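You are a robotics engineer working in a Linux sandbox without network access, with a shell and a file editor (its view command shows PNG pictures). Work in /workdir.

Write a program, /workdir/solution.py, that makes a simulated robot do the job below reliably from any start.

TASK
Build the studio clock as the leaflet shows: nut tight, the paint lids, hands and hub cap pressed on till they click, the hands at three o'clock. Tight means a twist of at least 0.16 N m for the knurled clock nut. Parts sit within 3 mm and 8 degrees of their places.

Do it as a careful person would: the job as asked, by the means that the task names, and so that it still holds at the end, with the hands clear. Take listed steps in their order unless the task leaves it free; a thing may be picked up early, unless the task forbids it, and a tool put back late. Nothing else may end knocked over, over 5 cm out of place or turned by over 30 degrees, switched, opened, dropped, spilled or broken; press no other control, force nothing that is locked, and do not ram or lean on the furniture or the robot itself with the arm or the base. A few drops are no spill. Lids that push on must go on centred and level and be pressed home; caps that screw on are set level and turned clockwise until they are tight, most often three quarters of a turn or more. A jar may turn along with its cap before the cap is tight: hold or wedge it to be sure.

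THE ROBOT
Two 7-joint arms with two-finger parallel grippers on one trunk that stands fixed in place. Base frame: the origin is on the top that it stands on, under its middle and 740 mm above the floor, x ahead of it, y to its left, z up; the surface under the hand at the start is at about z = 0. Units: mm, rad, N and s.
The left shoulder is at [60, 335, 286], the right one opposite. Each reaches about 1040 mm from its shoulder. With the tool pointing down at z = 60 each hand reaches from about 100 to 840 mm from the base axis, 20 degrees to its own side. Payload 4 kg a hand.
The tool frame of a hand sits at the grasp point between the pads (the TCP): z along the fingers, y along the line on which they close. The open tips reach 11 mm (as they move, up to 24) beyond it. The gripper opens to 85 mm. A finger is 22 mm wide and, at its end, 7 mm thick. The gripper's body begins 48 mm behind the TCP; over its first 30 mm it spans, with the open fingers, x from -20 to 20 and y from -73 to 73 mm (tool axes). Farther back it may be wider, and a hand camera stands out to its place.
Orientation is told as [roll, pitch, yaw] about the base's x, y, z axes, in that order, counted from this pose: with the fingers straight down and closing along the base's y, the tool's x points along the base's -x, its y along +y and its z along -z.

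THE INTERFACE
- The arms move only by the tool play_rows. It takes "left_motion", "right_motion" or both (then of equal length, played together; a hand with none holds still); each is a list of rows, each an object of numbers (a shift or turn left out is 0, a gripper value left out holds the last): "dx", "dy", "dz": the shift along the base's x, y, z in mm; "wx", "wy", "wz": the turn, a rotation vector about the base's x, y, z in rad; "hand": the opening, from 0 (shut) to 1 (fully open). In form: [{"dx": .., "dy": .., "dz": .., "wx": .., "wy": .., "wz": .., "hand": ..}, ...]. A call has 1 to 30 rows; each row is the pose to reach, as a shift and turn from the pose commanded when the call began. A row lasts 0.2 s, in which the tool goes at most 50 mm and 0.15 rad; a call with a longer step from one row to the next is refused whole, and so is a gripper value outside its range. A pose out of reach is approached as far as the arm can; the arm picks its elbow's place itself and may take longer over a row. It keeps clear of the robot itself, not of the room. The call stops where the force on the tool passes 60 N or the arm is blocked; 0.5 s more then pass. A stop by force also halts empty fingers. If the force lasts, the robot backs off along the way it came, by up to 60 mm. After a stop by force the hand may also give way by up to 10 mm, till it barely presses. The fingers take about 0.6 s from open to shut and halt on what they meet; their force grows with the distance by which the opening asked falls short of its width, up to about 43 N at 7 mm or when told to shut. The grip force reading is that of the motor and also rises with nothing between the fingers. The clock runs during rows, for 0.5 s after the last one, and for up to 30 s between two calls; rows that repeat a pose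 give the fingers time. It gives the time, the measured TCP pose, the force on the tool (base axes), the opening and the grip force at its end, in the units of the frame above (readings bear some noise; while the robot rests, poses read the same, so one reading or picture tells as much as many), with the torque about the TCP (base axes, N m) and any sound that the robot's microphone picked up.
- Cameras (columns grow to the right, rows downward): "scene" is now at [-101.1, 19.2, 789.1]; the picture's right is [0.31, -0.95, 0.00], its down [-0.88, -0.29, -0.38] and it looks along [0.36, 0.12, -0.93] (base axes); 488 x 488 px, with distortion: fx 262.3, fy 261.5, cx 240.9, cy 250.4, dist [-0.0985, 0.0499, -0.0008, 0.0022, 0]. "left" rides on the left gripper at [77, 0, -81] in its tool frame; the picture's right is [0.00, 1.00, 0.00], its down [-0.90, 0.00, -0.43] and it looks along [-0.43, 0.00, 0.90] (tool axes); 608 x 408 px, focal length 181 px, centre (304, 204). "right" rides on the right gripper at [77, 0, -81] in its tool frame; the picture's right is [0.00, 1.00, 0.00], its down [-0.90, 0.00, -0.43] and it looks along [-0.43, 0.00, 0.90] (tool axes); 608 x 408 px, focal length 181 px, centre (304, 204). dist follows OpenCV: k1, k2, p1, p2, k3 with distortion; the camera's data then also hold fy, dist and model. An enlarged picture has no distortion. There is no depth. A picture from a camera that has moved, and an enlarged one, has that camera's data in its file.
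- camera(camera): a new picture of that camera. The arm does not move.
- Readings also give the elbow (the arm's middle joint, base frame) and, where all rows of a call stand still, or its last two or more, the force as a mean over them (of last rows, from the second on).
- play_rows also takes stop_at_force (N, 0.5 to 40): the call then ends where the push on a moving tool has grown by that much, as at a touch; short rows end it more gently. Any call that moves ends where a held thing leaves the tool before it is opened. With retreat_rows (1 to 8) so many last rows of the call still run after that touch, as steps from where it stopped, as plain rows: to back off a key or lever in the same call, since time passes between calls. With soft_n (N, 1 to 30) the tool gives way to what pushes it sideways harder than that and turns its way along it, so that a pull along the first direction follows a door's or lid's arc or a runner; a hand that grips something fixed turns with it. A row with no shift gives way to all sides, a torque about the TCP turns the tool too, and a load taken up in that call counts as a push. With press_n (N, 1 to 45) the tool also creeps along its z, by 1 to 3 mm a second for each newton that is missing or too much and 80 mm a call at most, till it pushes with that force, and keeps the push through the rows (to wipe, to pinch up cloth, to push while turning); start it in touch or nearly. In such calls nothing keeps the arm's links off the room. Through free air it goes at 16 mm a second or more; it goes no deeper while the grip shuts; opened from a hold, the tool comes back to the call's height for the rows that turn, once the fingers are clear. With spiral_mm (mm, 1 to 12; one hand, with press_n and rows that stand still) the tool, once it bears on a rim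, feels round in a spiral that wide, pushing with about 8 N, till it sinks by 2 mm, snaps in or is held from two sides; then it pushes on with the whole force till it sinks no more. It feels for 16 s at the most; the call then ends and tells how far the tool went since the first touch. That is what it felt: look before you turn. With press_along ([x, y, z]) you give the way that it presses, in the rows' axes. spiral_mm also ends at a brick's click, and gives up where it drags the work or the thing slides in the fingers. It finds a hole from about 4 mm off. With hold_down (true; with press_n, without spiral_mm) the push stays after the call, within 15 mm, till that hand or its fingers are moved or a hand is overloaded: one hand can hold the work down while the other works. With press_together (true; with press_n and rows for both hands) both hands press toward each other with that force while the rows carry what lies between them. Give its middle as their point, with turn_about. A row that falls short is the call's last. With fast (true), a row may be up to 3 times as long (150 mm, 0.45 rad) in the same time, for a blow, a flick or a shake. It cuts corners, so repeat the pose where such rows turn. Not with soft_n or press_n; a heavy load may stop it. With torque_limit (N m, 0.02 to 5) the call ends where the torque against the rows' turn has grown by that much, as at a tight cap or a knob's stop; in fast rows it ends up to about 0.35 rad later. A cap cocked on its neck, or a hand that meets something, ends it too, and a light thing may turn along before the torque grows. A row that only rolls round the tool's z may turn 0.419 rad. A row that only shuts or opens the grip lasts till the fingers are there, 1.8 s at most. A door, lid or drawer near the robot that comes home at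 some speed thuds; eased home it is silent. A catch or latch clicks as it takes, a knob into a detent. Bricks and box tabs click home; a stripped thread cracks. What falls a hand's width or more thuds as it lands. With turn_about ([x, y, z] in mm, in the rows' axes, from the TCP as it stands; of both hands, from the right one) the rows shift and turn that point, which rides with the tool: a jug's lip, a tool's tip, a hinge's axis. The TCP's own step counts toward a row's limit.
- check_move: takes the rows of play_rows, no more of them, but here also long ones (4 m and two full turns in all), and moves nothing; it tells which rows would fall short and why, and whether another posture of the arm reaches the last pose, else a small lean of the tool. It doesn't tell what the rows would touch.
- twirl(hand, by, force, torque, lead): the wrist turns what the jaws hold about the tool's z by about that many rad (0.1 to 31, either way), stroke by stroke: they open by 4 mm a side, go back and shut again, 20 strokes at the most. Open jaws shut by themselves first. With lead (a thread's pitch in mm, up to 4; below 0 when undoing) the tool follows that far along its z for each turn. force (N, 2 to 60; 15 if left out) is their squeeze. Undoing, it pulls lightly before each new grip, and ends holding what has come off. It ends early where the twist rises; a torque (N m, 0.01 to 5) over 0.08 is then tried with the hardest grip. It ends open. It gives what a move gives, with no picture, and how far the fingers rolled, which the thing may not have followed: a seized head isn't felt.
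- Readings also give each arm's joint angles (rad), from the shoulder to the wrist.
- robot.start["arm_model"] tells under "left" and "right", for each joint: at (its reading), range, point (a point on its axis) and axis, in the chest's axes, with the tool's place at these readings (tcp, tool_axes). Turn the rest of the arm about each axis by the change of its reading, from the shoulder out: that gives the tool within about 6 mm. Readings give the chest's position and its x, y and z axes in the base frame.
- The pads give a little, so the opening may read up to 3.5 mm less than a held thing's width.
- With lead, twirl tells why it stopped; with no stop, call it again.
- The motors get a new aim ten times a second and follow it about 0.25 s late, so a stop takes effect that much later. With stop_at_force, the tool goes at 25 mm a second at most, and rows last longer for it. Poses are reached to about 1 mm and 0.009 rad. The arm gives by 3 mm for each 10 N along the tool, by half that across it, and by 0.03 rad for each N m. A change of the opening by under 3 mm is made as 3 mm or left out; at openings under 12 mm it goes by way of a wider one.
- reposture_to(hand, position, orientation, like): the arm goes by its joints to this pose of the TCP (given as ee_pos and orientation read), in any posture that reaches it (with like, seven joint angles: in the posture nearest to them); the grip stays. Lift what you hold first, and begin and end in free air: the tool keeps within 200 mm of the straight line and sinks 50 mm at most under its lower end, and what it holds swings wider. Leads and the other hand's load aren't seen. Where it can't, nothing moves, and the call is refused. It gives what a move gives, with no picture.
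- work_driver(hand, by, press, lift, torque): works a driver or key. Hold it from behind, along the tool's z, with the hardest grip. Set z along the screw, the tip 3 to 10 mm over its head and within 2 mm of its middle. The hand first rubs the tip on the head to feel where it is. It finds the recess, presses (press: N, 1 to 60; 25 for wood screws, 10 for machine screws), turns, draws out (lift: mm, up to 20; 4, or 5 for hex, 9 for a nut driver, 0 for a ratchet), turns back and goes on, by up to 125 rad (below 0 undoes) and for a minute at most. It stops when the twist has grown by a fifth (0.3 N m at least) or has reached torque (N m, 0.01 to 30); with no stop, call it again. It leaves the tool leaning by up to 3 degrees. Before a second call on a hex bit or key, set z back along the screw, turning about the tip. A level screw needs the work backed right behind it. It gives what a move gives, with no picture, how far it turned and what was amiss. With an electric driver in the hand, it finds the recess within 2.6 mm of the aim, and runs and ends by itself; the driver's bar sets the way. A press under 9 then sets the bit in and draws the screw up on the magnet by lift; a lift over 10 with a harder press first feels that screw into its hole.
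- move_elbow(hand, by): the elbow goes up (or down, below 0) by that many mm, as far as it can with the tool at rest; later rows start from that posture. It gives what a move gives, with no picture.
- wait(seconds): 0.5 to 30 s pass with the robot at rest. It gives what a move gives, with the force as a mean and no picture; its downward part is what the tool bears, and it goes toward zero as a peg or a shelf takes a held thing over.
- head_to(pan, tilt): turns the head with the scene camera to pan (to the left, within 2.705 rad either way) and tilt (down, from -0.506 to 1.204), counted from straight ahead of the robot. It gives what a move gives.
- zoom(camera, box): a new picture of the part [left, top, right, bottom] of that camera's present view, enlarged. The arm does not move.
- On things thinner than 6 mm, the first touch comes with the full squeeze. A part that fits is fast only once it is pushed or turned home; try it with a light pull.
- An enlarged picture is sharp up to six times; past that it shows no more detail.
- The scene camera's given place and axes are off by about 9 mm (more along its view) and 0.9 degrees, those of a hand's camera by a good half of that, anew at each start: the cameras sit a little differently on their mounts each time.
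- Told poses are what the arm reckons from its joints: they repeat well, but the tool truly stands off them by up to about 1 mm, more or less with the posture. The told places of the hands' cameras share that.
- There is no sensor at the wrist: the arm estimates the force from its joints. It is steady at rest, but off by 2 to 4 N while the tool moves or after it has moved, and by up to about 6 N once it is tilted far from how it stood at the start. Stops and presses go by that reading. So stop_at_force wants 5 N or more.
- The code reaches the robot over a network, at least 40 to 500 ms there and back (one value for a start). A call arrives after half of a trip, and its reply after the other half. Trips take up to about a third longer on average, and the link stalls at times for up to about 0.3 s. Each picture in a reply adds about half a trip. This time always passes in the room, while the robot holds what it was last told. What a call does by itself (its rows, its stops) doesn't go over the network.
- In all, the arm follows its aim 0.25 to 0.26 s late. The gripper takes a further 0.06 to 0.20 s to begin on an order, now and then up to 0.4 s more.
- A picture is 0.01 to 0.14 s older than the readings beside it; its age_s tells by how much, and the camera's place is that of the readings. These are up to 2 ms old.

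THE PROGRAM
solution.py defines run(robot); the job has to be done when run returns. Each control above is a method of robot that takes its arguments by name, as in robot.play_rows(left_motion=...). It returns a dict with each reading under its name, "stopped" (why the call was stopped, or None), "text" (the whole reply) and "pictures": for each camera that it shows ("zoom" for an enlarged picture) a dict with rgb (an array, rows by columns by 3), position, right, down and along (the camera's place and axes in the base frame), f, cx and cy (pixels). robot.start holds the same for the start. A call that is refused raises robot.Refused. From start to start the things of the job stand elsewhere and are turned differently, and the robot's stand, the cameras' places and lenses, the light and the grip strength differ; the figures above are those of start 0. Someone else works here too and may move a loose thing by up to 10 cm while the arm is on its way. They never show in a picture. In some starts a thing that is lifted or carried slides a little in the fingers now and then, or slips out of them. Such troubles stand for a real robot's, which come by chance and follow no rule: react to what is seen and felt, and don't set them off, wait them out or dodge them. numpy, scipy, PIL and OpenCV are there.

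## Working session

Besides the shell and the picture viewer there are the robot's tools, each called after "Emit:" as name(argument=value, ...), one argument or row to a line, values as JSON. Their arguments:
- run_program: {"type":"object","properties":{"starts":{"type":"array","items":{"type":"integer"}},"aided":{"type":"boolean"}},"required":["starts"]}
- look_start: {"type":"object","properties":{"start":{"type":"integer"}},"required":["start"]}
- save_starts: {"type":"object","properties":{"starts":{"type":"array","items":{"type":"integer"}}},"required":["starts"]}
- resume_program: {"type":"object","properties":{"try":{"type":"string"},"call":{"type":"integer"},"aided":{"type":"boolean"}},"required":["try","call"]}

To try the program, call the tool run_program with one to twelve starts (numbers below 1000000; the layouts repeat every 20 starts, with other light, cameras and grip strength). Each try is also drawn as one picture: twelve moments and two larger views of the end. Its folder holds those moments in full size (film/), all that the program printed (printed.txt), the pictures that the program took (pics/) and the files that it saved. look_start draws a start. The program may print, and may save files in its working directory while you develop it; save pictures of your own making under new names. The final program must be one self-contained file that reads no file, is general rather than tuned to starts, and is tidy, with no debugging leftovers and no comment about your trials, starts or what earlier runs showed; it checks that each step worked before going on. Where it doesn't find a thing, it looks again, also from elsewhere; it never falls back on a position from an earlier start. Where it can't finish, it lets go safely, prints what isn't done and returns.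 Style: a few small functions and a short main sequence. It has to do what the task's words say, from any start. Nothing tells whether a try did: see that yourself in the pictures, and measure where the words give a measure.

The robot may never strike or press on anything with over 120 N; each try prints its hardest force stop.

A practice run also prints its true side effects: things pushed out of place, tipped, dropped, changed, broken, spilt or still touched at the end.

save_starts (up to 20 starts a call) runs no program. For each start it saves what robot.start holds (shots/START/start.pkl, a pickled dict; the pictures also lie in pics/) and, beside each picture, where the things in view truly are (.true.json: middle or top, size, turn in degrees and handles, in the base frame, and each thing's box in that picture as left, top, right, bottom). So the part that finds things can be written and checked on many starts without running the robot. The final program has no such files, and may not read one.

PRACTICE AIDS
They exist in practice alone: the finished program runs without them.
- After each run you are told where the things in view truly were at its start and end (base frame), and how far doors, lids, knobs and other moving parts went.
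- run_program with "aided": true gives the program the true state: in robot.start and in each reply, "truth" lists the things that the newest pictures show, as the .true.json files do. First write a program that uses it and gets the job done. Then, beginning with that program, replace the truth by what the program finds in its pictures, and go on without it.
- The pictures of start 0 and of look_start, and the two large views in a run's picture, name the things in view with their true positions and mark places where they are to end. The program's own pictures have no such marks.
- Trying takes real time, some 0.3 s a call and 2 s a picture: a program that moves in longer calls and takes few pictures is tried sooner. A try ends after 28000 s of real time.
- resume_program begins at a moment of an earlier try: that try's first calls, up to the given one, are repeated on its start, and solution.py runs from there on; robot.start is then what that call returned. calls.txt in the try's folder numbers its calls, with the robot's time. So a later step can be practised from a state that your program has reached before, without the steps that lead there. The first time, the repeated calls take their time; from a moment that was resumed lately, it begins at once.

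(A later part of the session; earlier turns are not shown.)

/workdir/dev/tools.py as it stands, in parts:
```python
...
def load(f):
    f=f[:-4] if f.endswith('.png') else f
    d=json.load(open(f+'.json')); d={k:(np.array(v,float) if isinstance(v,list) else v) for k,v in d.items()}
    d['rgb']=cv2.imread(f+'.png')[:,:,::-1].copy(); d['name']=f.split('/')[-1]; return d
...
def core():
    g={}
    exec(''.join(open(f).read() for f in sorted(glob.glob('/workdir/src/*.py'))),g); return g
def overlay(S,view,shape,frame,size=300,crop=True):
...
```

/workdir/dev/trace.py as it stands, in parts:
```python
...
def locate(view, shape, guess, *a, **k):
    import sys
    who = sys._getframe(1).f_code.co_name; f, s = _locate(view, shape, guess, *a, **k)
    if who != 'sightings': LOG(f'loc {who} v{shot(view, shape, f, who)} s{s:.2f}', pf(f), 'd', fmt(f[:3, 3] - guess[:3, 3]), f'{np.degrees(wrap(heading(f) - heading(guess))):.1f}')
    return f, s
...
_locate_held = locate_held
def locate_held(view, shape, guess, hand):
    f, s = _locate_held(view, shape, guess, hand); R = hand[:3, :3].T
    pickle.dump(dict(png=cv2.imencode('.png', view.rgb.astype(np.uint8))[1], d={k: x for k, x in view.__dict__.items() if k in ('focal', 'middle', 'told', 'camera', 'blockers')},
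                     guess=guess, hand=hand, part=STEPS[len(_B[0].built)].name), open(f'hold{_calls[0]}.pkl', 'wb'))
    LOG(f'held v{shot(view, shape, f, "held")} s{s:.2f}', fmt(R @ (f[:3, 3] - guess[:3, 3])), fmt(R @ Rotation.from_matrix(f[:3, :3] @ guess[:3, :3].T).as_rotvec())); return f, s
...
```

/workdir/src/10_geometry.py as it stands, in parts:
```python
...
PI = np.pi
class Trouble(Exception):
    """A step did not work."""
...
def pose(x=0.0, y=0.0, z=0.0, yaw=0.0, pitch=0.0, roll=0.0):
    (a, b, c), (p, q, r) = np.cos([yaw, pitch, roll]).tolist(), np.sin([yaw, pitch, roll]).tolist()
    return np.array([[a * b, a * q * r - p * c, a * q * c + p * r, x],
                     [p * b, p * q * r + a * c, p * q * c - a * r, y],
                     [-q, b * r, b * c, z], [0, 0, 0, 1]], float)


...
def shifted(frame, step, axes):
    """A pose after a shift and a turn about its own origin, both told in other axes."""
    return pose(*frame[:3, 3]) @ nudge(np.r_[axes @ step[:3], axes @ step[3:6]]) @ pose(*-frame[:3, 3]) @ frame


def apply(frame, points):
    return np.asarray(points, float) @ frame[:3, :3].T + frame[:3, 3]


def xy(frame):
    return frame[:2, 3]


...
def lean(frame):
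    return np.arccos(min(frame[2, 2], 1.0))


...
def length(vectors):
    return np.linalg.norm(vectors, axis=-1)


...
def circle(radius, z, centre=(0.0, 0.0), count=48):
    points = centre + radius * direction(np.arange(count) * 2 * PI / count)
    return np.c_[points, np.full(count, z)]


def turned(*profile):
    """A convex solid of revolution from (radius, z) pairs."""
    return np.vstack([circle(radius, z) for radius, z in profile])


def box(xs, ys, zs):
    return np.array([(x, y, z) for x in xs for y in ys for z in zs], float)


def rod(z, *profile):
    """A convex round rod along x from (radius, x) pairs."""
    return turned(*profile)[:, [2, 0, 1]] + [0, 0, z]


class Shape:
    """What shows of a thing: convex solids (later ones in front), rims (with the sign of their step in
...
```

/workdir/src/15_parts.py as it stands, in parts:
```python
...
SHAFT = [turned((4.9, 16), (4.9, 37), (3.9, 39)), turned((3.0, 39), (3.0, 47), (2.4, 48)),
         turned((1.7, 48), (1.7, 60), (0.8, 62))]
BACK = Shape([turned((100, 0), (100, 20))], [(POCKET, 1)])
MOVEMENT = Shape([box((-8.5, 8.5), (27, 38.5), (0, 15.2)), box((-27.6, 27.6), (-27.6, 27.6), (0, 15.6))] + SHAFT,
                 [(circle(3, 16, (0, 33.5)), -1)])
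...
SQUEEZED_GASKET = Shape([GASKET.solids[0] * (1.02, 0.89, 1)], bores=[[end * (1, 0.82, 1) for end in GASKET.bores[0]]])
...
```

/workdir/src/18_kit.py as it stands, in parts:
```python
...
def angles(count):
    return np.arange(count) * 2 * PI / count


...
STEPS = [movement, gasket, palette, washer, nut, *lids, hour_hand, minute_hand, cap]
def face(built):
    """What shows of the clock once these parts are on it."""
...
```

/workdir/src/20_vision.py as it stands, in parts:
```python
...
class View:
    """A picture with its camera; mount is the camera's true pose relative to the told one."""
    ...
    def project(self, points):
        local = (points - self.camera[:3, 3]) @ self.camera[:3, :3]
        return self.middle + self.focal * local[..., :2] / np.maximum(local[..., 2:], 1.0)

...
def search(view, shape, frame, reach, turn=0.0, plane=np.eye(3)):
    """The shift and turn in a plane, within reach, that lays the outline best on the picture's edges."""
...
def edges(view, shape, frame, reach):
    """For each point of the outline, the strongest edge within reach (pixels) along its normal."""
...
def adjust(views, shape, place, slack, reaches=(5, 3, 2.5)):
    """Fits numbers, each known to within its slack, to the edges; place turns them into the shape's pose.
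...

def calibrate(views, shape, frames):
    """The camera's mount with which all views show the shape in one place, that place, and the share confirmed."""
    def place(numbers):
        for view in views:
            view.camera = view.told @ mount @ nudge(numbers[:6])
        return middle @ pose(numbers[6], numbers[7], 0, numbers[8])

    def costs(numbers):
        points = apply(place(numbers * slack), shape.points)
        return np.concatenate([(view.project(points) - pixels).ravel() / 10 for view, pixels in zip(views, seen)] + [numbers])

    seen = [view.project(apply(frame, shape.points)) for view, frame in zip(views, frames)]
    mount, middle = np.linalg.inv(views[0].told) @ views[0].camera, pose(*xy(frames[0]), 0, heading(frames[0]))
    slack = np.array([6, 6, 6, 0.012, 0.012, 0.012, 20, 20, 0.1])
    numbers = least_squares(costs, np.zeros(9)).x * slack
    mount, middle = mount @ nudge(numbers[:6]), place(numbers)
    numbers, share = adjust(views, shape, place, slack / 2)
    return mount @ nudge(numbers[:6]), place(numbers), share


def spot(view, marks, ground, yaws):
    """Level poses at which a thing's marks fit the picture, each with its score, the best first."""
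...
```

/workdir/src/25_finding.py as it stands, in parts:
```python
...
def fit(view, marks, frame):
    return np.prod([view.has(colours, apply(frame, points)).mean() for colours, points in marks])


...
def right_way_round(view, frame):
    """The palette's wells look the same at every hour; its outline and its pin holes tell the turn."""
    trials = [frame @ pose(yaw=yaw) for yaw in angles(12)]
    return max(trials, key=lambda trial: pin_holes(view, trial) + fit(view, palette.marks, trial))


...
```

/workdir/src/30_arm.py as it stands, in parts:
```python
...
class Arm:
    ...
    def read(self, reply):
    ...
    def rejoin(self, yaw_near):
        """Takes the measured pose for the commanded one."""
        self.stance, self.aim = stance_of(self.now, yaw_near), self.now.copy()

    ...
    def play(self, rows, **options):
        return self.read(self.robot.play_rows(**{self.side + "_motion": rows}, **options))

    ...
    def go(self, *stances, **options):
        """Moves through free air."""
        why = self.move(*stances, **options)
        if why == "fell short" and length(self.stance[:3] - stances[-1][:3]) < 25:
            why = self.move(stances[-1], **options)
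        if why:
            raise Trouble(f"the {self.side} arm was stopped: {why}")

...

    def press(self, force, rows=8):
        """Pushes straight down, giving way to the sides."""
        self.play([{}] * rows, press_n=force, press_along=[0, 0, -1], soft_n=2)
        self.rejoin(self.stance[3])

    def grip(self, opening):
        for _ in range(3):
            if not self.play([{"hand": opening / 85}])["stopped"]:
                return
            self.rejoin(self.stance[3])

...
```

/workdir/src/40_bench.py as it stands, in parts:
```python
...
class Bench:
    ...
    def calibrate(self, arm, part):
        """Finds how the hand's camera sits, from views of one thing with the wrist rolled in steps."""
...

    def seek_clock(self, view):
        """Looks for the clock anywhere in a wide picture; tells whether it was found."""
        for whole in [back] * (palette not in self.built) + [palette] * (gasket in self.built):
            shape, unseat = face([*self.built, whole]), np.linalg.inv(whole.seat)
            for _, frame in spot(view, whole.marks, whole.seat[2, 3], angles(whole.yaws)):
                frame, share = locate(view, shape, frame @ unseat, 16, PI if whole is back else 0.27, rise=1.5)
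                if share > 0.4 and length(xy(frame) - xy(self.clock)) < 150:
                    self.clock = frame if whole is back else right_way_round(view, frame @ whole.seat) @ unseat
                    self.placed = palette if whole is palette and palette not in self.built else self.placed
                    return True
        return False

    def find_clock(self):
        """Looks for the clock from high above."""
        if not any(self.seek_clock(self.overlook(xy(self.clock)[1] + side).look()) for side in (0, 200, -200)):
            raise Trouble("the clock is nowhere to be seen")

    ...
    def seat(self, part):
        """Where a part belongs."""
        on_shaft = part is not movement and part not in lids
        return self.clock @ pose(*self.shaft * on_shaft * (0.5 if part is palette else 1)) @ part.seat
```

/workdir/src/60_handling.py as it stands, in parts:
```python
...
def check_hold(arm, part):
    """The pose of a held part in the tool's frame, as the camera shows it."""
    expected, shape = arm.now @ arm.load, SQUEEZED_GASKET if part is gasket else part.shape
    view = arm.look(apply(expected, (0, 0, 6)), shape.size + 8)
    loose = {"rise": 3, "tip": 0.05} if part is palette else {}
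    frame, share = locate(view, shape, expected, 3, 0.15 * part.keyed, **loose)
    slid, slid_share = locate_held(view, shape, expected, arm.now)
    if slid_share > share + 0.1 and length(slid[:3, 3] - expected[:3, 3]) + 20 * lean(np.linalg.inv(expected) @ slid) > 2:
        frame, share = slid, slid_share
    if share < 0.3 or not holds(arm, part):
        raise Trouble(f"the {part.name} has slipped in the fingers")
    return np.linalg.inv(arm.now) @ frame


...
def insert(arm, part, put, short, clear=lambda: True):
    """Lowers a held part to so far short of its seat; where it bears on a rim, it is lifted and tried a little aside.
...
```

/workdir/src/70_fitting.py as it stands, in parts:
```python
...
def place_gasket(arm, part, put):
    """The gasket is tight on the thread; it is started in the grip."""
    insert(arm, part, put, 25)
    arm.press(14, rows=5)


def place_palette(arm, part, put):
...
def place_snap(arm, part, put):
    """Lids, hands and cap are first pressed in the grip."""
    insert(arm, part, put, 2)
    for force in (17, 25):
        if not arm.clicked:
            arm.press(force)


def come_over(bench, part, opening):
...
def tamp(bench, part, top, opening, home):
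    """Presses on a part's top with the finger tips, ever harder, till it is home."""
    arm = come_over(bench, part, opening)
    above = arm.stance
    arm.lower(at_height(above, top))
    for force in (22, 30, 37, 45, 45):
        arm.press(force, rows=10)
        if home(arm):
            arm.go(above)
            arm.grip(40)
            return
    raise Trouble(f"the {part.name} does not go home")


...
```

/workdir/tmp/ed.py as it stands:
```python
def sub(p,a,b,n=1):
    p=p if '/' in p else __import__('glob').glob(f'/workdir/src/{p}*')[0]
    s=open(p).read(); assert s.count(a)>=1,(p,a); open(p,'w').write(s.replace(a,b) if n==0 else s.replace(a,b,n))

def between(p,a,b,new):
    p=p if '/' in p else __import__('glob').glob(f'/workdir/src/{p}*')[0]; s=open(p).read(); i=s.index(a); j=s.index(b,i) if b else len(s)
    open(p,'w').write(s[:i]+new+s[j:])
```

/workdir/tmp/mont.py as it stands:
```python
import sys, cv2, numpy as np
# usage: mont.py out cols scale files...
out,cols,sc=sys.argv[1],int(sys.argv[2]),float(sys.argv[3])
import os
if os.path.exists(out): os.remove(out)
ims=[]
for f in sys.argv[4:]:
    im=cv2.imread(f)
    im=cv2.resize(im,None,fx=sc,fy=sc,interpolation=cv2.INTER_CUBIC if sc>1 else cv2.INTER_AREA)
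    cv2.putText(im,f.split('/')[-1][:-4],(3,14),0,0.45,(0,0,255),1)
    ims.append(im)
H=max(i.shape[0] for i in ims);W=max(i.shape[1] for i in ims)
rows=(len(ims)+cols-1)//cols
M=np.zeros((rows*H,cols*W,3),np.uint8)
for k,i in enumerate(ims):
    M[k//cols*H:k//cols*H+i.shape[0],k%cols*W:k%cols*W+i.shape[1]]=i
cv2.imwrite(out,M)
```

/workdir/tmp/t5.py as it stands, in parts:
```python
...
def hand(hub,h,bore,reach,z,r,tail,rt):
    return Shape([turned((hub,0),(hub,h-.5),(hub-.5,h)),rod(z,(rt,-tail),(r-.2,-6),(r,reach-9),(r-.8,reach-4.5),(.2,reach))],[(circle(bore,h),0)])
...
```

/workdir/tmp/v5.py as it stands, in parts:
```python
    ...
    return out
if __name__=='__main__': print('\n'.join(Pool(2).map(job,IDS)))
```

```bash
cd /workdir; cat > tr.sh <<'EOF'
#!/bin/bash
# tr.sh RUN [before] [after] [width]: the log around each trouble
cd /workdir; grep -v "^ *\(File\|try\|~\|raise\|swing\|Trace\)" runs/$1/log.txt | grep -v "loc seek_clock.* s0.[012]" | sed 's/\. /  /g; s/  */ /g' | grep -B${2:-6} -A${3:-3} "TROUBLE" | cut -c1-${4:-170}
EOF
chmod +x tr.sh; ./tr.sh 046_start4 7 8; echo; ./tr.sh 046_start22 4 2; grep -h "twist\|press\|mount" runs/046_start4/log.txt | sed 's/\. /  /g; s/  */ /g' | cut -c1-110 | head -32
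```

```text
 tamp gasket #98 t223
 stance_over right [292.63 301.62 82 -1.52 0 ]
 loc sight_clock v23 s1.00 [292.75 301.44 -0.1 168.79 0.09] d [ 0.03 -0.07 0.02] -0.0
 lower 10.9 [292.73 301.62 43.87 -1.52 -0 ] F[-0.4 0.3 1.2] o13.7 stopped in row 3 (right hand): touch
 press 22 None [292.56 302.08 34.22 -1.52 0.01] F[-1.7 -0.7 16.9] o13.7 
 press 30 None [292.94 302.47 21.82 -1.51 -0.02] F[-2.3 -2.8 28.2] o14.4 
 move fell short [290.28 294.16 58.01 -1.52 -0.02] F[0.3 2.2 0.5] o13.7 q[ 1.04 1.14 -0.57 0.77 0.52 1.35 0.19]
 !! TROUBLE the right arm was stopped: fell short
 recover gasket #106 t239
 grip 36 -> [289.84 294.22 59.2 -1.52 -0.02] F[0.4 0.4 1.8] o35.5 
 look_for gasket #108 t241
 find_clock #108 t241
 loc seek_clock v24 s0.96 [294.23 300.2 0.27 168.71 0 ] d [0.56 0.63 0.27] 168.7
 seek_clock True [294.23 300.2 0.27 168.71 0 ]
 stance_over left [294.14 300.31 82 1.57 -0.1 ]
 loc sight_clock v25 s0.99 [292.43 301.39 -0.16 168.44 0.19] d [-1.8 1.18 -0.43] -0.3
--
 loc seek_clock v59 s0.31 [304.04 134.12 -0.51 -89.05 0 ] d [-11.35 -17.46 -0.51] 0.9
 seek_clock False [ 293.58 302.02 0.38 -105.24 0 ]
 loc sight_clock v61 s0.08 [ 294.42 302.05 -0.31 -108.08 0.01] d [ 0.84 0.04 -0.69] -2.8
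 loc seek_clock v63 s0.40 [ 292.98 161.59 0.15 -118.59 0 ] d [-17.77 2.78 0.15] -8.6
 seek_clock True [ 292.98 161.59 0.15 -118.59 0 ]
 loc sight_clock v64 s0.27 [ 295.99 160.31 1.21 -115.98 0.07] d [ 3.01 -1.27 1.06] 2.6
 seek_clock False [ 292.98 161.59 0.15 -118.59 0 ]
 !! TROUBLE the clock is not where it was
 recover nut #340 t639
 look_for nut #341 t643
 find_clock #341 t643
 loc seek_clock v68 s0.94 [ 294.39 302.34 -0.02 -123.18 0 ] d [-10 3.34 -0.02] -3.2
 seek_clock True [ 294.39 302.34 -0.02 -123.18 0 ]
 stance_over right [294.28 302.64 82 -1.57 0 ]
 loc sight_clock v69 s1.00 [ 293.49 302.76 -0.75 -122.63 0.06] d [-0.9 0.42 -0.73] 0.5
 loc sits v70 s0.90 [ 293.53 302.31 29.95 -122.63 0 ] d [ 0.15 -0.75 0 ] 0.0
--
 stance_over right [293.73 303.69 82 -1.61 0 ]
 loc sight_clock v168 s0.89 [ 293.83 304.26 0.22 -122.23 0.2 ] d [ 0.22 0.35 -0.09] 0.2
 lower -0.1 [294.65 304.05 74.68 -1.61 -0 ] F[-1.2 1 1.9] o0.0 
 press 22 None [295.11 304.78 72.43 -1.6 0.02] F[ 0.1 1.6 23.8] o0.0 
 press 30 None [294.52 304.47 71.2 -1.6 0.03] F[ 0 -0.4 29.4] o0.0 heard: snap
 move fell short [294.33 304.02 71.65 -1.61 0.01] F[ 0.7 4.4 15.1] o0.0 q[ 1.05 1.13 -0.54 0.73 0.49 1.36 0.12]
 move fell short [293.06 299.19 72.02 -1.6 -0.02] F[2.2 3.2 4.8] o0.0 q[ 1.06 1.14 -0.53 0.72 0.49 1.39 0.13]
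 !! TROUBLE the right arm was stopped: fell short
 recover hub cap #726 t1337
 move fell short [291.66 297.23 85.4 -1.6 -0.03] F[-0.7 0.6 -0.6] o0.0 q[ 1.07 1.13 -0.53 0.69 0.48 1.43 0.13]
 look_for hub cap #727 t1338
 find_clock #727 t1338
 loc seek_clock v169 s0.79 [ 294.61 303.73 -0.44 -122.2 0 ] d [ 6.49 -4.6 -0.44] 7.8
 seek_clock True [ 294.61 303.73 -0.44 -122.2 0 ]
 stance_over left [294.73 303.52 82 1.57 -0.1 ]
 loc sight_clock v170 s0.85 [ 294.27 303.55 0.17 -122.26 0.28] d [-0.34 -0.18 0.61] -0.1

 refind True 0.87 [ 355.35 -130.93 -0.2 0 0 ]
 choose 0.1 left [ 355.35 -130.93 8.8 2.36 0 ] [344.97 198.26 33.17 2.85 0 ] spare None
 take blue lid #543 t884
 loc measure v96 s0.00 [ 350.55 -135.58 -0.2 0 0 ] d [-4.8 -4.65 0 ] 0.0
 !! TROUBLE the blue lid is not where it was
 recover blue lid #545 t888
 grip 36 -> [ 354.87 -131.07 41.46 2.35 0 ] F[-1.3 0.3 3.1] o35.6 
 mount movement #53 t134
 mount gasket #77 t185
 press 14 None [292.81 302.73 35.75 -1.52 0.01] F[-0.5 -2.2 10.7] o26.4 
 press 22 None [292.56 302.08 34.22 -1.52 0.01] F[-1.7 -0.7 16.9] o13.7 
 press 30 None [292.94 302.47 21.82 -1.51 -0.02] F[-2.3 -2.8 28.2] o14.4 
 press 22 None [291.29 308.57 21.7 1.83 -0.08] F[-1.2 1.3 22.8] o14.4 
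 mount palette #128 t282
 mount washer #180 t378
 mount nut #204 t423
 press 6 None [292.7 301.28 38.1 -1.56 -0.01] F[-2 -1.6 5.9] o22.3 
 twist 0.18 wound 35.2
 twist 0.40 wound 35.8
 twist 0.47 wound 35.8
 mount pink lid #373 t707
 press 17 None [249.85 235.9 33.1 -1.63 -0.01] F[-0.5 -3 17 ] o23.6 heard: snap
 mount red lid #393 t744
 press 17 None [289.2 222.8 32.62 -1.1 -0.03] F[-1.2 -3.7 16 ] o23.6 heard: snap
 mount orange lid #414 t780
 press 17 None [330.13 231.18 33.68 2.57 -0.01] F[-3.4 -2.5 18.2] o23.6 
 press 25 None [330 231.4 32.7 2.57 -0.01] F[-2.2 -1.2 23.1] o23.6 heard: snap
 mount yellow lid #440 t831
 press 17 None [361.28 258.92 32.97 3.09 0 ] F[-3.3 -2.6 16.5] o23.6 heard: snap
 mount green lid #460 t863
 press 17 None [256.66 374.43 32.26 2.83 -0.22] F[-2.5 -3.3 16.9] o23.6 heard: snap
 mount teal lid #480 t895
 press 17 None [225.51 346.7 34.1 0.74 -0.01] F[-2.7 0.5 17.2] o23.6 
 press 25 None [225.44 346.2 32.92 0.74 -0.01] F[-1.6 -0.6 22.6] o23.6 heard: snap
 mount blue lid #506 t948
 press 17 None [213.49 307.41 32.5 -1.35 0.03] F[-0.3 -1.3 16 ] o23.6 heard: snap
 mount purple lid #528 t987
 press 17 None [221.99 267.82 35.1 -1.62 0.01] F[ 0.9 -1.3 17.3] o23.6 
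 press 25 None [222.01 267.89 34.87 -1.62 0.01] F[ 0.7 -2.4 25.7] o23.6 
```

View /workdir/runs/046_start4/film.png

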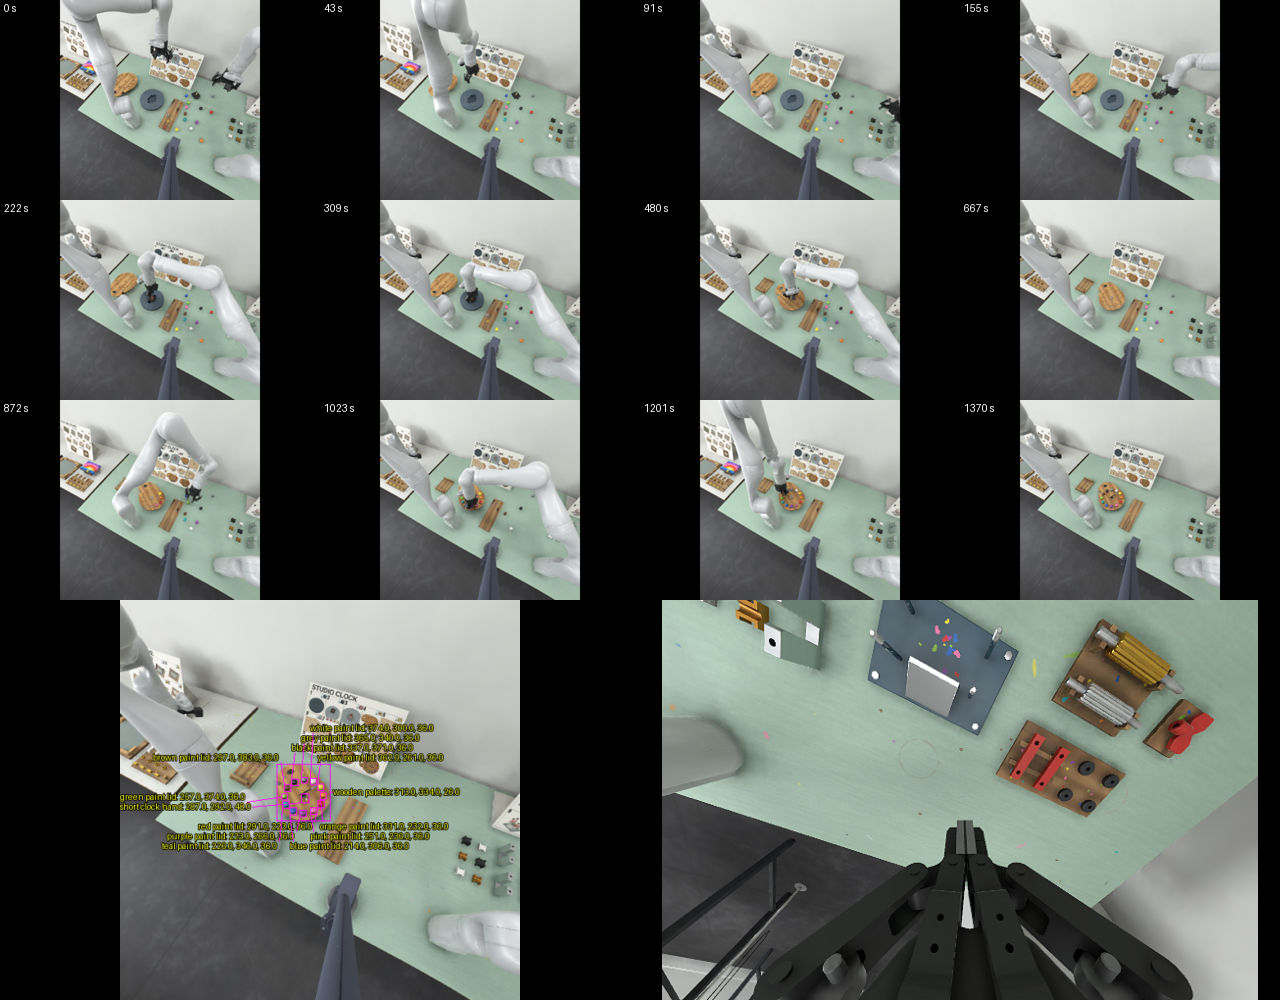

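```bash
cd /workdir; grep -h "held v\|check_hold\|^ *mount" runs/046_start*/log.txt | sed 's/\. /  /g; s/  */ /g' | awk '/mount/{printf "\n%s", $2} /check_hold/{printf " | %s", $4} /held/{$1="";$2=""; printf "%s", $0}' | cut -c1-150; echo; grep -h "^ *lower\|^ *insert\|^ *tamp" runs/046_start*/log.txt | awk '/insert|tamp/{printf "\n%s %s:", $1, $3} /lower/{printf " %s", $2}' | awk 'NF>4' ; python tmp/mont.py tmp/m.png 3 0.6 runs/046_start22/v09{5,6}.jpg runs/046_start22/v{097,166,167,168}.jpg; ls runs/046_start22/v* | tail -3
```

```text
movement | s0.63  s0.74 [-0.14 0.67 0.96] [-0 0.02 -0 ]
gasket | s0.43  s0.76 [-1.98 0.54 2.22] [-0.01 -0.01 -0.01]
palette | s1.00  s1.00 [ 0.55 -0.07 1.35] [ 0 -0 0.01] | s1.00  s1.00 [0 0.31 0.25] [-0 -0 -0.] | s1.00  s1.00 [0.22 0.21 0.1 ] [ 0 -0 0.] | s0.95  s0
washer | s0.74  s0.78 [ 1.14 -0.22 -1.37] [0.01 0.01 0 ]
nut | s0.92  s0.92 [ 0.58 -0.26 -0.52] [-0 0 -0.]
pink | s0.76  s0.55 [ 0.95 -0.22 -1.65] [ 0.01 -0.04 -0 ]
red | s0.85  s0.86 [-0.22 -0.23 0.18] [ 0 -0 0.]
orange | s0.80  s0.83 [-0.7 -0.07 0.32] [-0 -0.01 -0 ]
yellow | s0.76  s0.81 [-1.06 -0.14 0.37] [-0 -0.01 0 ]
green | s0.71  s0.73 [-0.3 0.11 0.25] [ 0 -0.01 0 ]
teal | s0.61  s0.60 [ 0.04 0.35 -0.54] [ 0 -0.06 -0 ]
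blue | s0.86  s0.86 [ 0.51 -0.24 0.13] [ 0 -0 0.]
purple | s0.74  s0.61 [-0.1 -0.05 0.81] [-0 0.09 0 ]
white | s0.71  s0.37 [-1.29 -0.08 0.02] [ 0.01 -0.07 0 ]
grey | s0.77  s0.51 [-1.27 0.33 0.98] [-0.01 -0.05 -0 ]
black | s0.68  s0.51 [ 0.34 0.3 -1.52] [-0 -0.07 -0 ]
brown | s0.44  s0.49 [ 1.6 0.3 -2.17] [-0.02 0.17 0 ]
hour | s0.74  s0.79 [-0.2 0.11 0.9 ] [ 0 0.01 -0.02]
minute | s0.82  s0.80 [ 1.76 -0.04 -1.21] [-0 0.09 -0.01]
hub | s0.75  s0.67 [-0.01 0.02 -2.94] [ 0.01 -0.25 0 ]
movement | s0.68  s0.75 [-0.53 0.29 1.14] [0 0.01 0 ]
gasket | s0.49  s0.75 [ 0.19 0.18 -0.18] [0 0.05 0 ]
palette | s0.99  s0.99 [-0.15 0.02 0.07] [-0 0 -0.01] | s0.99  s0.99 [ 0.03 0.2 -0.08] [ 0 0 -0.] | s0.99  s0.99 [-0.14 0.14 -0.27] [ 0 0 -0.] | s0.94
washer | s0.74  s0.71 [ 2.05 0.43 -2.79] [0.01 0.03 0 ]
nut | s0.87  s0.88 [ 0.41 0.12 -0.19] [0.01 0 0 ]
pink | s0.63  s0.61 [-0.31 0.4 0.18] [-0 -0.06 -0 ]
red | s0.71  s0.58 [0.82 0.45 0.05] [-0.02 0.17 0 ]
orange | s0.77  s0.76 [ 0.34 -0.22 -0.22] [ 0 -0.01 0 ]
yellow | s0.70  s0.62 [ 0.1 -0.2 -0.16] [-0 -0.06 0 ]
green | s0.70  s0.75 [-0.64 -0.29 1.15] [ 0.01 -0.01 -0 ]
teal | s0.68  s0.82 [-1.09 -0.32 1.24] [ 0 -0.01 -0 ]
blue | s0.71  s0.54 [ 0.77 0.2 -2.75] [-0.01 -0.07 0 ]
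purple | s0.64  s0.63 [-0.8 0.3 0.82] [-0.01 -0.06 -0 ]
white | s0.53  s0.50 [ 5.03 0.07 -4 ] [0 0.08 0 ]
grey | s0.82  s0.79 [-0.16 -0.21 -0.58] [ 0 -0.01 0 ]
black | s0.80  s0.83 [ 0.04 -0.26 0.19] [ 0 -0.01 0 ]
brown | s0.78  s0.69 [ 0.12 -0.53 -0.16] [ 0.01 -0.06 0 ]
hour | s0.90  s0.82 [-0.44 -0.07 0.64] [-0 0.12 0 ]
minute | s0.91  s0.85 [-0.91 0.22 1.82] [-0 0.18 -0.01]
hub | s0.72  s0.63 [-0.28 0.42 -0.45] [ 0.01 -0.09 0 ]

tamp #97: 11.3 0.2 -0.9 -0.1
insert palette: -0.3 0.2 -0.2
insert nut: -0.0 -0.0 0.2 -0.0 -0.1 0.3 -0.1 0.7 -1.0 0.3
tamp #118: -0.4 0.4 -0.0
insert palette: -0.0 -0.1 -0.0
insert nut: 0.0 -0.6 -0.6 -0.1 -0.2 0.4 0.3 0.1 -0.2 -0.1 0.1
runs/046_start22/v153.jpg
runs/046_start22/v154.jpg
runs/046_start22/v155.jpg[ WARN:0@0.014] global loadsave.cpp:275 findDecoder imread_('runs/046_start22/v166.jpg'): can't open/read file: check file path/integrity
Traceback (most recent call last):
  File "/workdir/tmp/mont.py", line 9, in <module>
    im=cv2.resize(im,None,fx=sc,fy=sc,interpolation=cv2.INTER_CUBIC if sc>1 else cv2.INTER_AREA)
cv2.error: OpenCV(4.12.0) /io/opencv/modules/imgproc/src/resize.cpp:4208: error: (-215:Assertion failed) !ssize.empty() in function 'resize'
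```

```bash
cd /workdir && export OMP_NUM_THREADS=1 && python - <<'EOF'
import sys; sys.path.insert(0,'/workdir/tmp')
from ed import *
between('20','def locate_held','def calibrate(views','''def locate_held(view, shape, guess, hand, turn):
    """The pose of a shape that may have slid along the pads and turned on them, and the share that is confirmed."""
    pads = hand[:3, [2, 0, 1]]
    frame = search(view, shape, pose(*3 * pads[:, 0]) @ guess, 7, turn, pads * (1, 0.04, 1))
    slack = np.array([3, 0.1, 0.5, 0.01, 0.01, 0.005 + turn / 8])
    numbers, share = adjust([view], shape, lambda numbers: shifted(frame, numbers, pads), slack)
    return shifted(frame, numbers, pads), share


''')
sub('60','''locate_held(view, shape, expected, arm.now)
    if slid_share > share + 0.1 and length(slid[:3, 3] - expected[:3, 3]) + 20 * lean(np.linalg.inv(expected) @ slid) > 2:
''','''locate_held(view, shape, expected, arm.now, 0.25 * part.keyed)
    sunk, tipped = expected[2, 3] - slid[2, 3], lean(np.linalg.inv(expected) @ slid)
    if sunk > 1.7 and slid_share > share - 0.1 or tipped > 0.06 and slid_share > share + 0.1:
''')
T='/workdir/dev/trace.py'
sub(T,"def locate_held(view, shape, guess, hand):\n    f, s = _locate_held(view, shape, guess, hand)","def locate_held(view, shape, guess, hand, *a):\n    f, s = _locate_held(view, shape, guess, hand, *a)")
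EOF
cat > tmp/h1.py <<'EOF'
import glob, pickle, sys, numpy as np
exec(''.join(open(f).read() for f in sorted(glob.glob('/workdir/src/*.py'))))
np.set_printoptions(precision=1, suppress=True, linewidth=200)
P={p.name:p for p in STEPS}
def loadh(f):
    D=pickle.load(open(f,'rb')); V=View.__new__(View); V.__dict__.update(D['d'],blurs={},rgb=cv2.imdecode(D['png'],1).astype(np.float32)); return V,D
if __name__=='__main__':
  for run in sys.argv[1:]:
    for f in sorted(glob.glob(f'/workdir/runs/{run}/hold*.pkl'),key=lambda f:(f.split('/')[-2],int(f.split('hold')[-1][:-4]))):
        V,D=loadh(f); part=P[D['part']]; shape=SQUEEZED_GASKET if part is gasket else part.shape; R=D['hand'][:3,:3].T; out=[]
        if part is palette: continue
        for dz in (0,4):
            g=pose(*-dz*D['hand'][:3,2])@D['guess']
            f0,s0=locate(V,shape,g,3,0.15*part.keyed); f1,s1=locate_held(V,shape,g,D['hand'],0.25*part.keyed)
            out.append(f"{s0:.2f}{R@(f0[:3,3]-D['guess'][:3,3])} {s1:.2f}{R@(f1[:3,3]-D['guess'][:3,3])} {(R@Rotation.from_matrix(f1[:3,:3]@g[:3,:3].T).as_rotvec())[1]:.2f}".replace('  ',' ').replace('[ ','['))
        print(part.name[:6], ' || '.join(out))
EOF
python tmp/h1.py 046_start4 046_start22 045_start{1,26,30,33}
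```

```text
moveme 0.68[-0.  0.4 0. ] 0.77[-0.4 0.3 1. ] 0.02 || 0.43[3.1 0.3 -4. ] 0.76[-0.3 0.3 1. ] 0.01
gasket 0.49[-0.3 0.2 0. ] 0.49[-0.4 0.2 0.6] 0.01 || 0.37[2.2 0.1 -4. ] 0.40[-0.  0.2 0.1] 0.01
washer 0.74[-0.1 0.5 0. ] 0.76[-0.2 0.5 0.1] -0.00 || 0.53[2.9 0.4 -4. ] 0.79[0.2 0.5 -0.4] 0.00
nut 0.87[0.2 0.2 -0. ] 0.88[-0.2 0.2 0.5] -0.00 || 0.39[3.8 -0.2 -4. ] 0.84[0.3 0.2 -0.1] 0.00
pink l 0.63[0.3 0.4 -0. ] 0.66[0.1 0.4 0.3] -0.00 || 0.48[3.  0.2 -4. ] 0.73[-0.1 0.4 0.6] -0.00
red li 0.71[-0.2 0.5 0. ] 0.71[0.  0.4 -0.3] -0.00 || 0.54[3.3 0.2 -4. ] 0.66[0.3 0.4 -0.6] 0.00
orange 0.77[0.3 -0.2 0. ] 0.77[0.4 -0.2 -0.2] -0.00 || 0.42[3.3 0.4 -4. ] 0.78[0.2 -0.2 -0. ] -0.01
yellow 0.70[0.5 -0.3 0. ] 0.77[-0. -0.3 0.6] -0.00 || 0.47[3.9 -0.4 -4. ] 0.70[0.3 -0.3 0.3] -0.00
green  0.70[0.5 -0.1 -0.1] 0.72[-0. -0.2 0.5] -0.00 || 0.44[3.8 0.6 -4.8] 0.73[-0.2 -0.2 0.7] -0.01
teal l 0.68[0. -0.3 0. ] 0.70[-0. -0.3 0.2] 0.01 || 0.46[3.7 -0.5 -4. ] 0.74[-0.3 -0.3 0.4] 0.00
blue l 0.71[-0.1 0.7 -0. ] 0.72[-0.2 0.6 -0. ] -0.00 || 0.56[3.5 0.5 -4. ] 0.66[0.2 0.6 -0.4] 0.00
purple 0.64[0.3 0.3 0. ] 0.65[0. 0.3 0.5] 0.00 || 0.40[3.5 0.7 -4. ] 0.67[-0.2 0.3 0.7] 0.00
white  0.53[-0. 0. 0.] 0.61[-0.4 0.  0.4] 0.00 || 0.44[3.5 0.2 -4. ] 0.52[0.1 0.1 -0.1] 0.00
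grey l 0.82[-0.4 -0.2 0. ] 0.77[0.2 -0.2 -0.9] -0.00 || 0.44[1.9 -0. -4. ] 0.79[-0. -0.2 -0.7] -0.00
black  0.80[0.3 -0.2 0. ] 0.80[-0.1 -0.3 0.4] -0.01 || 0.48[3.6 -0.4 -4. ] 0.83[0.1 -0.2 0.2] -0.00
brown  0.78[0.5 -0.5 -0. ] 0.85[0. -0.5 0.6] -0.01 || 0.44[3.5 -0.9 -4. ] 0.82[-0.2 -0.5 0.8] -0.01
hour h 0.90[-0.3 -0.1 -0. ] 0.89[-0.3 -0.1 0. ] 0.01 || 0.69[3.1 -0.2 -4. ] 0.78[-0. -0.1 0.2] 0.13
minute 0.91[-0.3 0.2 -0. ] 0.78[-0.1 0.3 0.9] 0.22 || 0.78[2.7 0. -4. ] 0.82[0.3 0.2 0.3] 0.21
hub ca 0.72[-0.3 0.4 -0. ] 0.74[-0.2 0.4 -0. ] 0.00 || 0.41[2.4 0.6 -4. ] 0.74[-0.1 0.4 -0.3] 0.00
moveme 0.63[0.1 0.7 -0. ] 0.71[-0.3 0.6 1.2] 0.02 || 0.37[3.5 0.8 -4. ] 0.71[-0.3 0.6 1.1] 0.02
gasket 0.43[-0.4 0.3 -0. ] 0.46[-0.  0.3 -0.5] 0.00 || 0.44[2.6 0.7 -4. ] 0.50[-0.3 0.3 -0.2] 0.00
washer 0.74[0.1 -0.2 0. ] 0.77[0.2 -0.2 -0.1] -0.00 || 0.45[2.5 -0.1 -4. ] 0.67[-0.1 -0.2 0.3] -0.00
nut 0.92[0.2 -0.3 -0. ] 0.92[0.3 -0.3 -0.1] -0.00 || 0.41[3.3 -0.4 -4. ] 0.92[0.2 -0.3 -0.1] -0.00
pink l 0.76[0. -0.4 -0. ] 0.74[0.1 -0.3 -0.2] -0.00 || 0.53[3.3 -0.2 -4. ] 0.70[0.3 -0.4 -0.5] -0.00
red li 0.85[-0. -0.2 -0. ] 0.85[-0.3 -0.2 0.3] -0.00 || 0.51[3.2 -0.1 -4. ] 0.87[-0.1 -0.2 0.1] -0.00
orange 0.80[-0.4 -0.1 0. ] 0.78[-0.3 -0.1 -0.1] 0.00 || 0.46[2.4 -0.6 -4. ] 0.79[-0.4 -0.1 -0. ] -0.00
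yellow 0.76[-0.7 -0.2 0.1] 0.76[-0.4 -0.1 -0.4] -0.00 || 0.45[2.3 0.4 -4.2] 0.73[-0.1 -0.1 -0.7] 0.00
green  0.71[-0.  0.1 0. ] 0.75[-0.3 0.1 0.3] -0.00 || 0.56[3.3 0.3 -4. ] 0.75[-0.2 0.1 0.2] -0.00
teal l 0.61[0.2 0.3 -0. ] 0.60[0.2 0.3 -0. ] -0.00 || 0.49[3.5 0.4 -4. ] 0.63[-0.1 0.3 0.3] -0.00
blue l 0.86[0.6 -0.2 0. ] 0.84[0.3 -0.3 0.4] -0.00 || 0.45[3.3 -0.7 -4. ] 0.81[0.1 -0.3 0.6] -0.00
purple 0.74[-0.2 -0.1 0. ] 0.74[-0. -0.1 -0.2] -0.00 || 0.48[3.1 -0.2 -4. ] 0.73[-0.2 -0.1 -0. ] -0.00
white  0.71[-0.3 1. -0. ] 0.30[0.3 0.1 -0.2] -0.00 || 0.49[3.4 1.1 -4. ] 0.32[0.2 0.1 -0.1] 0.00
grey l 0.77[-0.2 0.9 -0. ] 0.39[0.3 0.2 -0.3] -0.00 || 0.55[3.6 1. -4. ] 0.41[0. 0.2 0. ] -0.00
black  0.68[0.3 0.6 -0. ] 0.38[0.2 -0.1 0.9] -0.00 || 0.31[3.6 0.1 -4. ] 0.36[0.1 -0.1 1. ] -0.00
brown  0.44[-1.1 0.5 0. ] 0.38[0.3 0. -0.8] -0.00 || 0.53[2.8 0.8 -4. ] 0.70[-0.2 0.6 -1.1] -0.00
hour h 0.74[0.4 0.1 0. ] 0.73[0.1 0. 0.7] 0.04 || 0.45[3.  0.1 -4. ] 0.74[0.2 0. 0.6] 0.04
minute 0.82[0.4 -0.1 -0. ] 0.80[0. -0.1 0.8] 0.04 || 0.73[2.9 0.1 -4. ] 0.79[0.3 -0.1 0.3] 0.02
hub ca 0.75[-1. -0.1 -0. ] 0.47[-0. -0.1 -1.4] -0.00 || 0.51[2.3 0.2 -4. ] 0.51[-0.3 -0.1 -1. ] -0.00
moveme 0.59[-0.6 -0.2 -0. ] 0.63[-0.3 -0.3 0.7] 0.02 || 0.33[2.7 -0.5 -4. ] 0.66[-0.4 -0.3 0.7] 0.02
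moveme 0.46[2.3 0.1 0. ] 0.64[0.1 0. 3.8] 0.05 || 0.37[3.  0.1 -4. ] 0.68[-0.3 0.  4.2] 0.05
moveme 0.59[0.4 -0.1 -0. ] 0.66[0.1 -0.1 0.3] 0.00 || 0.46[3.9 -0.1 -4.2] 0.63[-0. -0.1 0.4] 0.00
moveme 0.51[2.9 -0.1 0. ] 0.74[-0.1 -0.1 2.2] 0.02 || 0.45[3.1 -0.1 -4. ] 0.74[-0.2 -0.1 2.2] 0.02
moveme 0.49[-0.  0.4 0. ] 0.75[-0.4 0.2 1.4] 0.01 || 0.35[1.9 0.2 -4. ] 0.75[-0.4 0.2 1.4] 0.01
```

```bash
cd /workdir && export OMP_NUM_THREADS=1 && python - <<'EOF'
import sys; sys.path.insert(0,'/workdir/tmp')
from ed import *
sub('20','7, turn, pads * (1, 0.04, 1))','7, turn, pads[:, [0, 2, 2]] * (1, 0.2, 1))')
sub('60','0.25 * part.keyed)','0.25 * (part in (movement, palette)))')
EOF
cat > tmp/h2.py <<'EOF'
import sys; sys.path.insert(0,'/workdir/tmp')
from h1 import *
import PIL.Image
fs=[f for f in sorted(glob.glob('/workdir/runs/04[56]*/hold*.pkl')) if not any(f'start{k}/' in f for k in (26,30))]
data=[d for d in map(loadh,fs) if d[1]['part']=='movement']
def rb(xs,ys,zs,c):
    return np.vstack([box(np.add(xs,(c,-c)),np.add(ys,(c,-c)),zs), box(xs,np.add(ys,(c,-c)),np.add(zs,(c,-c))), box(np.add(xs,(c,-c)),ys,np.add(zs,(c,-c)))])
def mk(p):
    w,h,c,hw,hy,hh,dy,dz,s1,s2,s3,b=p
    return Shape([rb((-hw,hw),(27,hy),(b,hh),c/2), rb((-w,w),(-w,w),(b,h),c), turned((4.9,16),(4.9,37+s1),(3.9,39+s1)),turned((3,39+s1),(3,47+s2),(2.4,48+s2)),turned((1.7,48+s2),(1.7,60+s3),(.8,62+s3))],[(circle(3,dz,(0,dy)),-1)])
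p=np.array([27.6,15.8,1,8.5,38.5,15.2,33.5,16,0,0,0,0.]); frames=[locate(V,mk(p),D['guess'],3,.1)[0] for V,D in data]
def score(p):
    S=mk(p); t=0
    for (V,D),f in zip(data,frames):
        pts,n,pix,found=edges(V,S,f,4); m=np.sum((V.project(apply(f,pts))-pix)*n,1); t+=np.mean(found/(1+(m/1.2)**2))
    return t/len(data)
for it in range(4):
    for i in range(len(p)):
        c=[p+np.eye(len(p))[i]*d for d in (-.8,-.4,-.15,0,.15,.4,.8)]; p=max(c,key=score)
    R=[locate(V,mk(p),D['guess'],3,.1) for V,D in data]; frames=[r[0] for r in R]
    print(np.round(p,2).tolist(),round(score(p),3),np.mean([r[1] for r in R]).round(2))
print([np.round((D['hand'][:3,:3].T@(locate_held(V,mk(p),D['guess'],D['hand'],.25)[0][:3,3]-D['guess'][:3,3]))[2],1).item() for V,D in data])
EOF
python tmp/h2.py
```

```text
[27.6, 15.8, 1.0, 8.65, 38.5, 15.35, 33.5, 16.0, 0.15, -0.4, -0.15, 0.0] 0.65 0.78
[27.6, 15.8, 1.0, 8.65, 38.5, 15.35, 33.5, 16.0, 0.3, -0.4, 0.65, 0.0] 0.652 0.78
[27.6, 15.8, 1.0, 8.65, 38.5, 15.35, 33.5, 16.0, 0.3, -0.4, 0.5, 0.0] 0.653 0.78
[27.6, 15.8, 1.0, 8.65, 38.5, 15.35, 33.5, 16.0, 0.3, -0.4, 0.5, 0.0] 0.653 0.78
[-0.0, -0.1, -0.2, 0.4, 0.3, 0.0, -0.2, 0.8, -0.8, -0.6, 0.4, 0.3]
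```

```bash
cd /workdir && export OMP_NUM_THREADS=1 && python - <<'EOF'
import sys; sys.path.insert(0,'/workdir/tmp')
from ed import *
sub('10','def rod(','''def block(xs, ys, zs, chamfer):
    """A box with its edges taken off."""
    sides = np.array([xs, ys, zs], float)
    return np.vstack([box(*sides + np.outer(inset, (chamfer, -chamfer))) for inset in 1 - np.eye(3)])


def rod(''')
sub('15','MOVEMENT = Shape([box((-8.5, 8.5), (27, 38.5), (0, 15.2)), box((-27.6, 27.6), (-27.6, 27.6), (0, 15.6))] + SHAFT,',
 'MOVEMENT = Shape([block((-8.6, 8.6), (27, 38.5), (0, 15.4), 0.5), block((-27.6, 27.6), (-27.6, 27.6), (0, 15.8), 1)] + SHAFT,')
sub('30','''    def press(self, force, rows=8):
        """Pushes straight down, giving way to the sides."""
        self.play([{}] * rows, press_n=force, press_along=[0, 0, -1], soft_n=2)
        self.rejoin(self.stance[3])
''','''    def press(self, force, rows=8):
        """Pushes straight down, giving way to the sides."""
        self.play([{}] * rows, press_n=force, press_along=[0, 0, -1], soft_n=2)
        self.rejoin(self.stance[3])

    def ease(self):
        """Takes the strain of a push out of the arm."""
        self.press(1.5, rows=10)
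''')
sub('70','''    arm.press(14, rows=5)
''','''    arm.press(14, rows=5)
    arm.ease()
''')
sub('70','''        if not arm.clicked:
            arm.press(force)
''','''        if not arm.clicked:
            arm.press(force)
    arm.ease()
''')
sub('70','''        if home(arm):
            arm.go(above)
            arm.grip(40)
            return
    raise Trouble(f"the {part.name} does not go home")
''','''        if done := home(arm):
            break
    arm.ease()
    arm.go(above)
    arm.grip(40)
    if not done:
        raise Trouble(f"the {part.name} does not go home")
''')
between('40','    def seek_clock','    def find_clock','''    def seek_clock(self, view):
        """Looks for the clock anywhere in a wide picture; tells whether it was found."""
        for whole in [back] * (palette not in self.built) + [palette] * (gasket in self.built):
            shape, unseat = face([*self.built, whole]), np.linalg.inv(whole.seat)
            guesses = [frame @ unseat for _, frame in spot(view, whole.marks, whole.seat[2, 3], angles(whole.yaws))]
            fits = [locate(view, shape, guess, 16, PI if whole is back else 0.27, rise=1.5)
                    for guess in [self.clock, *guesses] if length(xy(guess) - xy(self.clock)) < 150]
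            frame, share = max(fits, key=lambda fit: fit[1])
            if share > 0.55:
                self.clock = frame if whole is back else right_way_round(view, frame @ whole.seat) @ unseat
                self.placed = palette if whole is palette and palette not in self.built else self.placed
                return True
        return False

''')
EOF
grep -h "loc seek_clock" runs/046*/log.txt | awk '{print $4}' | sort | uniq -c | tr '\n' ' '; grep -h "loc sight_clock" runs/046*/log.txt | awk '{print $4}' | sort | head -12 | tr '\n' ' '; grep -h "loc sits" runs/046*/log.txt | awk '{print $4}' | tr '\n' ' '; sed -n '/mount hour/,$p' runs/046_start22/log.txt | grep "press\|lower\|mount\|sits" | sed 's/\. /  /g; s/  */ /g' | cut -c1-110; python tmp/mont.py tmp/m.png 3 0.6 runs/046_start22/v09{5,6}.jpg runs/046_start22/v{098,147,154,155}.jpg
```

```text
      1 s0.07       1 s0.12       1 s0.15       1 s0.16       2 s0.17       2 s0.21       1 s0.27       1 s0.31       1 s0.40       1 s0.79       1 s0.94       1 s0.96       1 s1.00 s0.08 s0.27 s0.78 s0.80 s0.81 s0.81 s0.82 s0.83 s0.83 s0.83 s0.83 s0.83 s0.61 s0.52 s0.97 s0.58 s0.90 s0.64 s0.73 s0.63 s0.65 s0.64 s0.64 s0.73 s0.64 s0.61 s0.61 s0.64 s0.55 s0.64 s0.62 s0.85 s0.50 s0.63 s0.66 s0.98 s0.66 s0.90 s0.82 s0.70 s0.66 s0.58 s0.68 s0.49 s0.62 s0.70 s0.58 s0.66 s0.52 s0.74 s0.72 s0.75 s0.71 s0.57 s0.57  mount hour hand #704 t1142
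 lower -0.4 [387.15 4.23 9.57 -1.48 -0 ] F[-1.5 0 1.4] o29.3 
 lower 0.3 [291.47 255.72 47.88 -2.93 0 ] F[-1.3 0.6 0.8] o16.4 
 press 17 None [291.42 255.92 45.95 -2.93 0.01] F[-2.1 -1 15.9] o16.4 
 press 25 None [291.58 255.71 44.6 -2.93 0.01] F[-2.1 -0.7 22.9] o16.4 heard: snap
 loc sits v142 s0.64 [292.23 255.33 44.47 12.88 0 ] d [ 0.37 -0.3 0 ] -0.4
 sits True
 mount minute hand #725 t1173
 lower -0.0 [430.45 63 8.76 1.57 -0 ] F[-0.8 0.3 2.7] o26.7 
 lower -0.1 [290.27 257.29 56.65 4.92 -0.01] F[-2.3 0.5 3.1] o14.4 
 press 17 None [290.93 257.25 54.2 4.91 0.01] F[-2.2 0.1 16 ] o14.4 
 press 25 None [290.88 257.45 53 4.91 0.01] F[-3.3 0.3 25 ] o14.4 heard: snap
 loc sits v148 s0.62 [290.5 257.99 52.66 102.71 0 ] d [-0.27 0.01 0 ] -0.6
 sits True
 mount hub cap #752 t1226
 lower 0.1 [481.1 100.35 1.08 4.71 0 ] F[0.8 2.3 0.4] o25.6 
 lower -0.2 [291.98 256.88 63.97 2.33 0 ] F[-0.6 0.2 1.8] o13.2 
 press 17 None [292 256.61 62.3 2.32 0.01] F[-1 -1.3 16.1] o13.2 
 press 25 None [292.29 256.19 60.4 2.32 0.01] F[-0.2 -0.1 21.9] o13.2 
 lower -0.2 [290.48 258.42 74.08 2.32 0 ] F[ 0.1 -0.3 2.4] o0.0 
 press 22 None [291.44 258.18 72.43 2.32 0.02] F[-2.7 -0.1 24.7] o0.0 
 press 30 None [291.54 258.38 71.23 2.32 0.02] F[-4 0.3 30.6] o0.0 heard: snap
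 loc sits v155 s0.85 [291.46 257.01 60.53 13.58 0 ] d [ 0.12 -0.86 0 ] 0.0
 sits True
```

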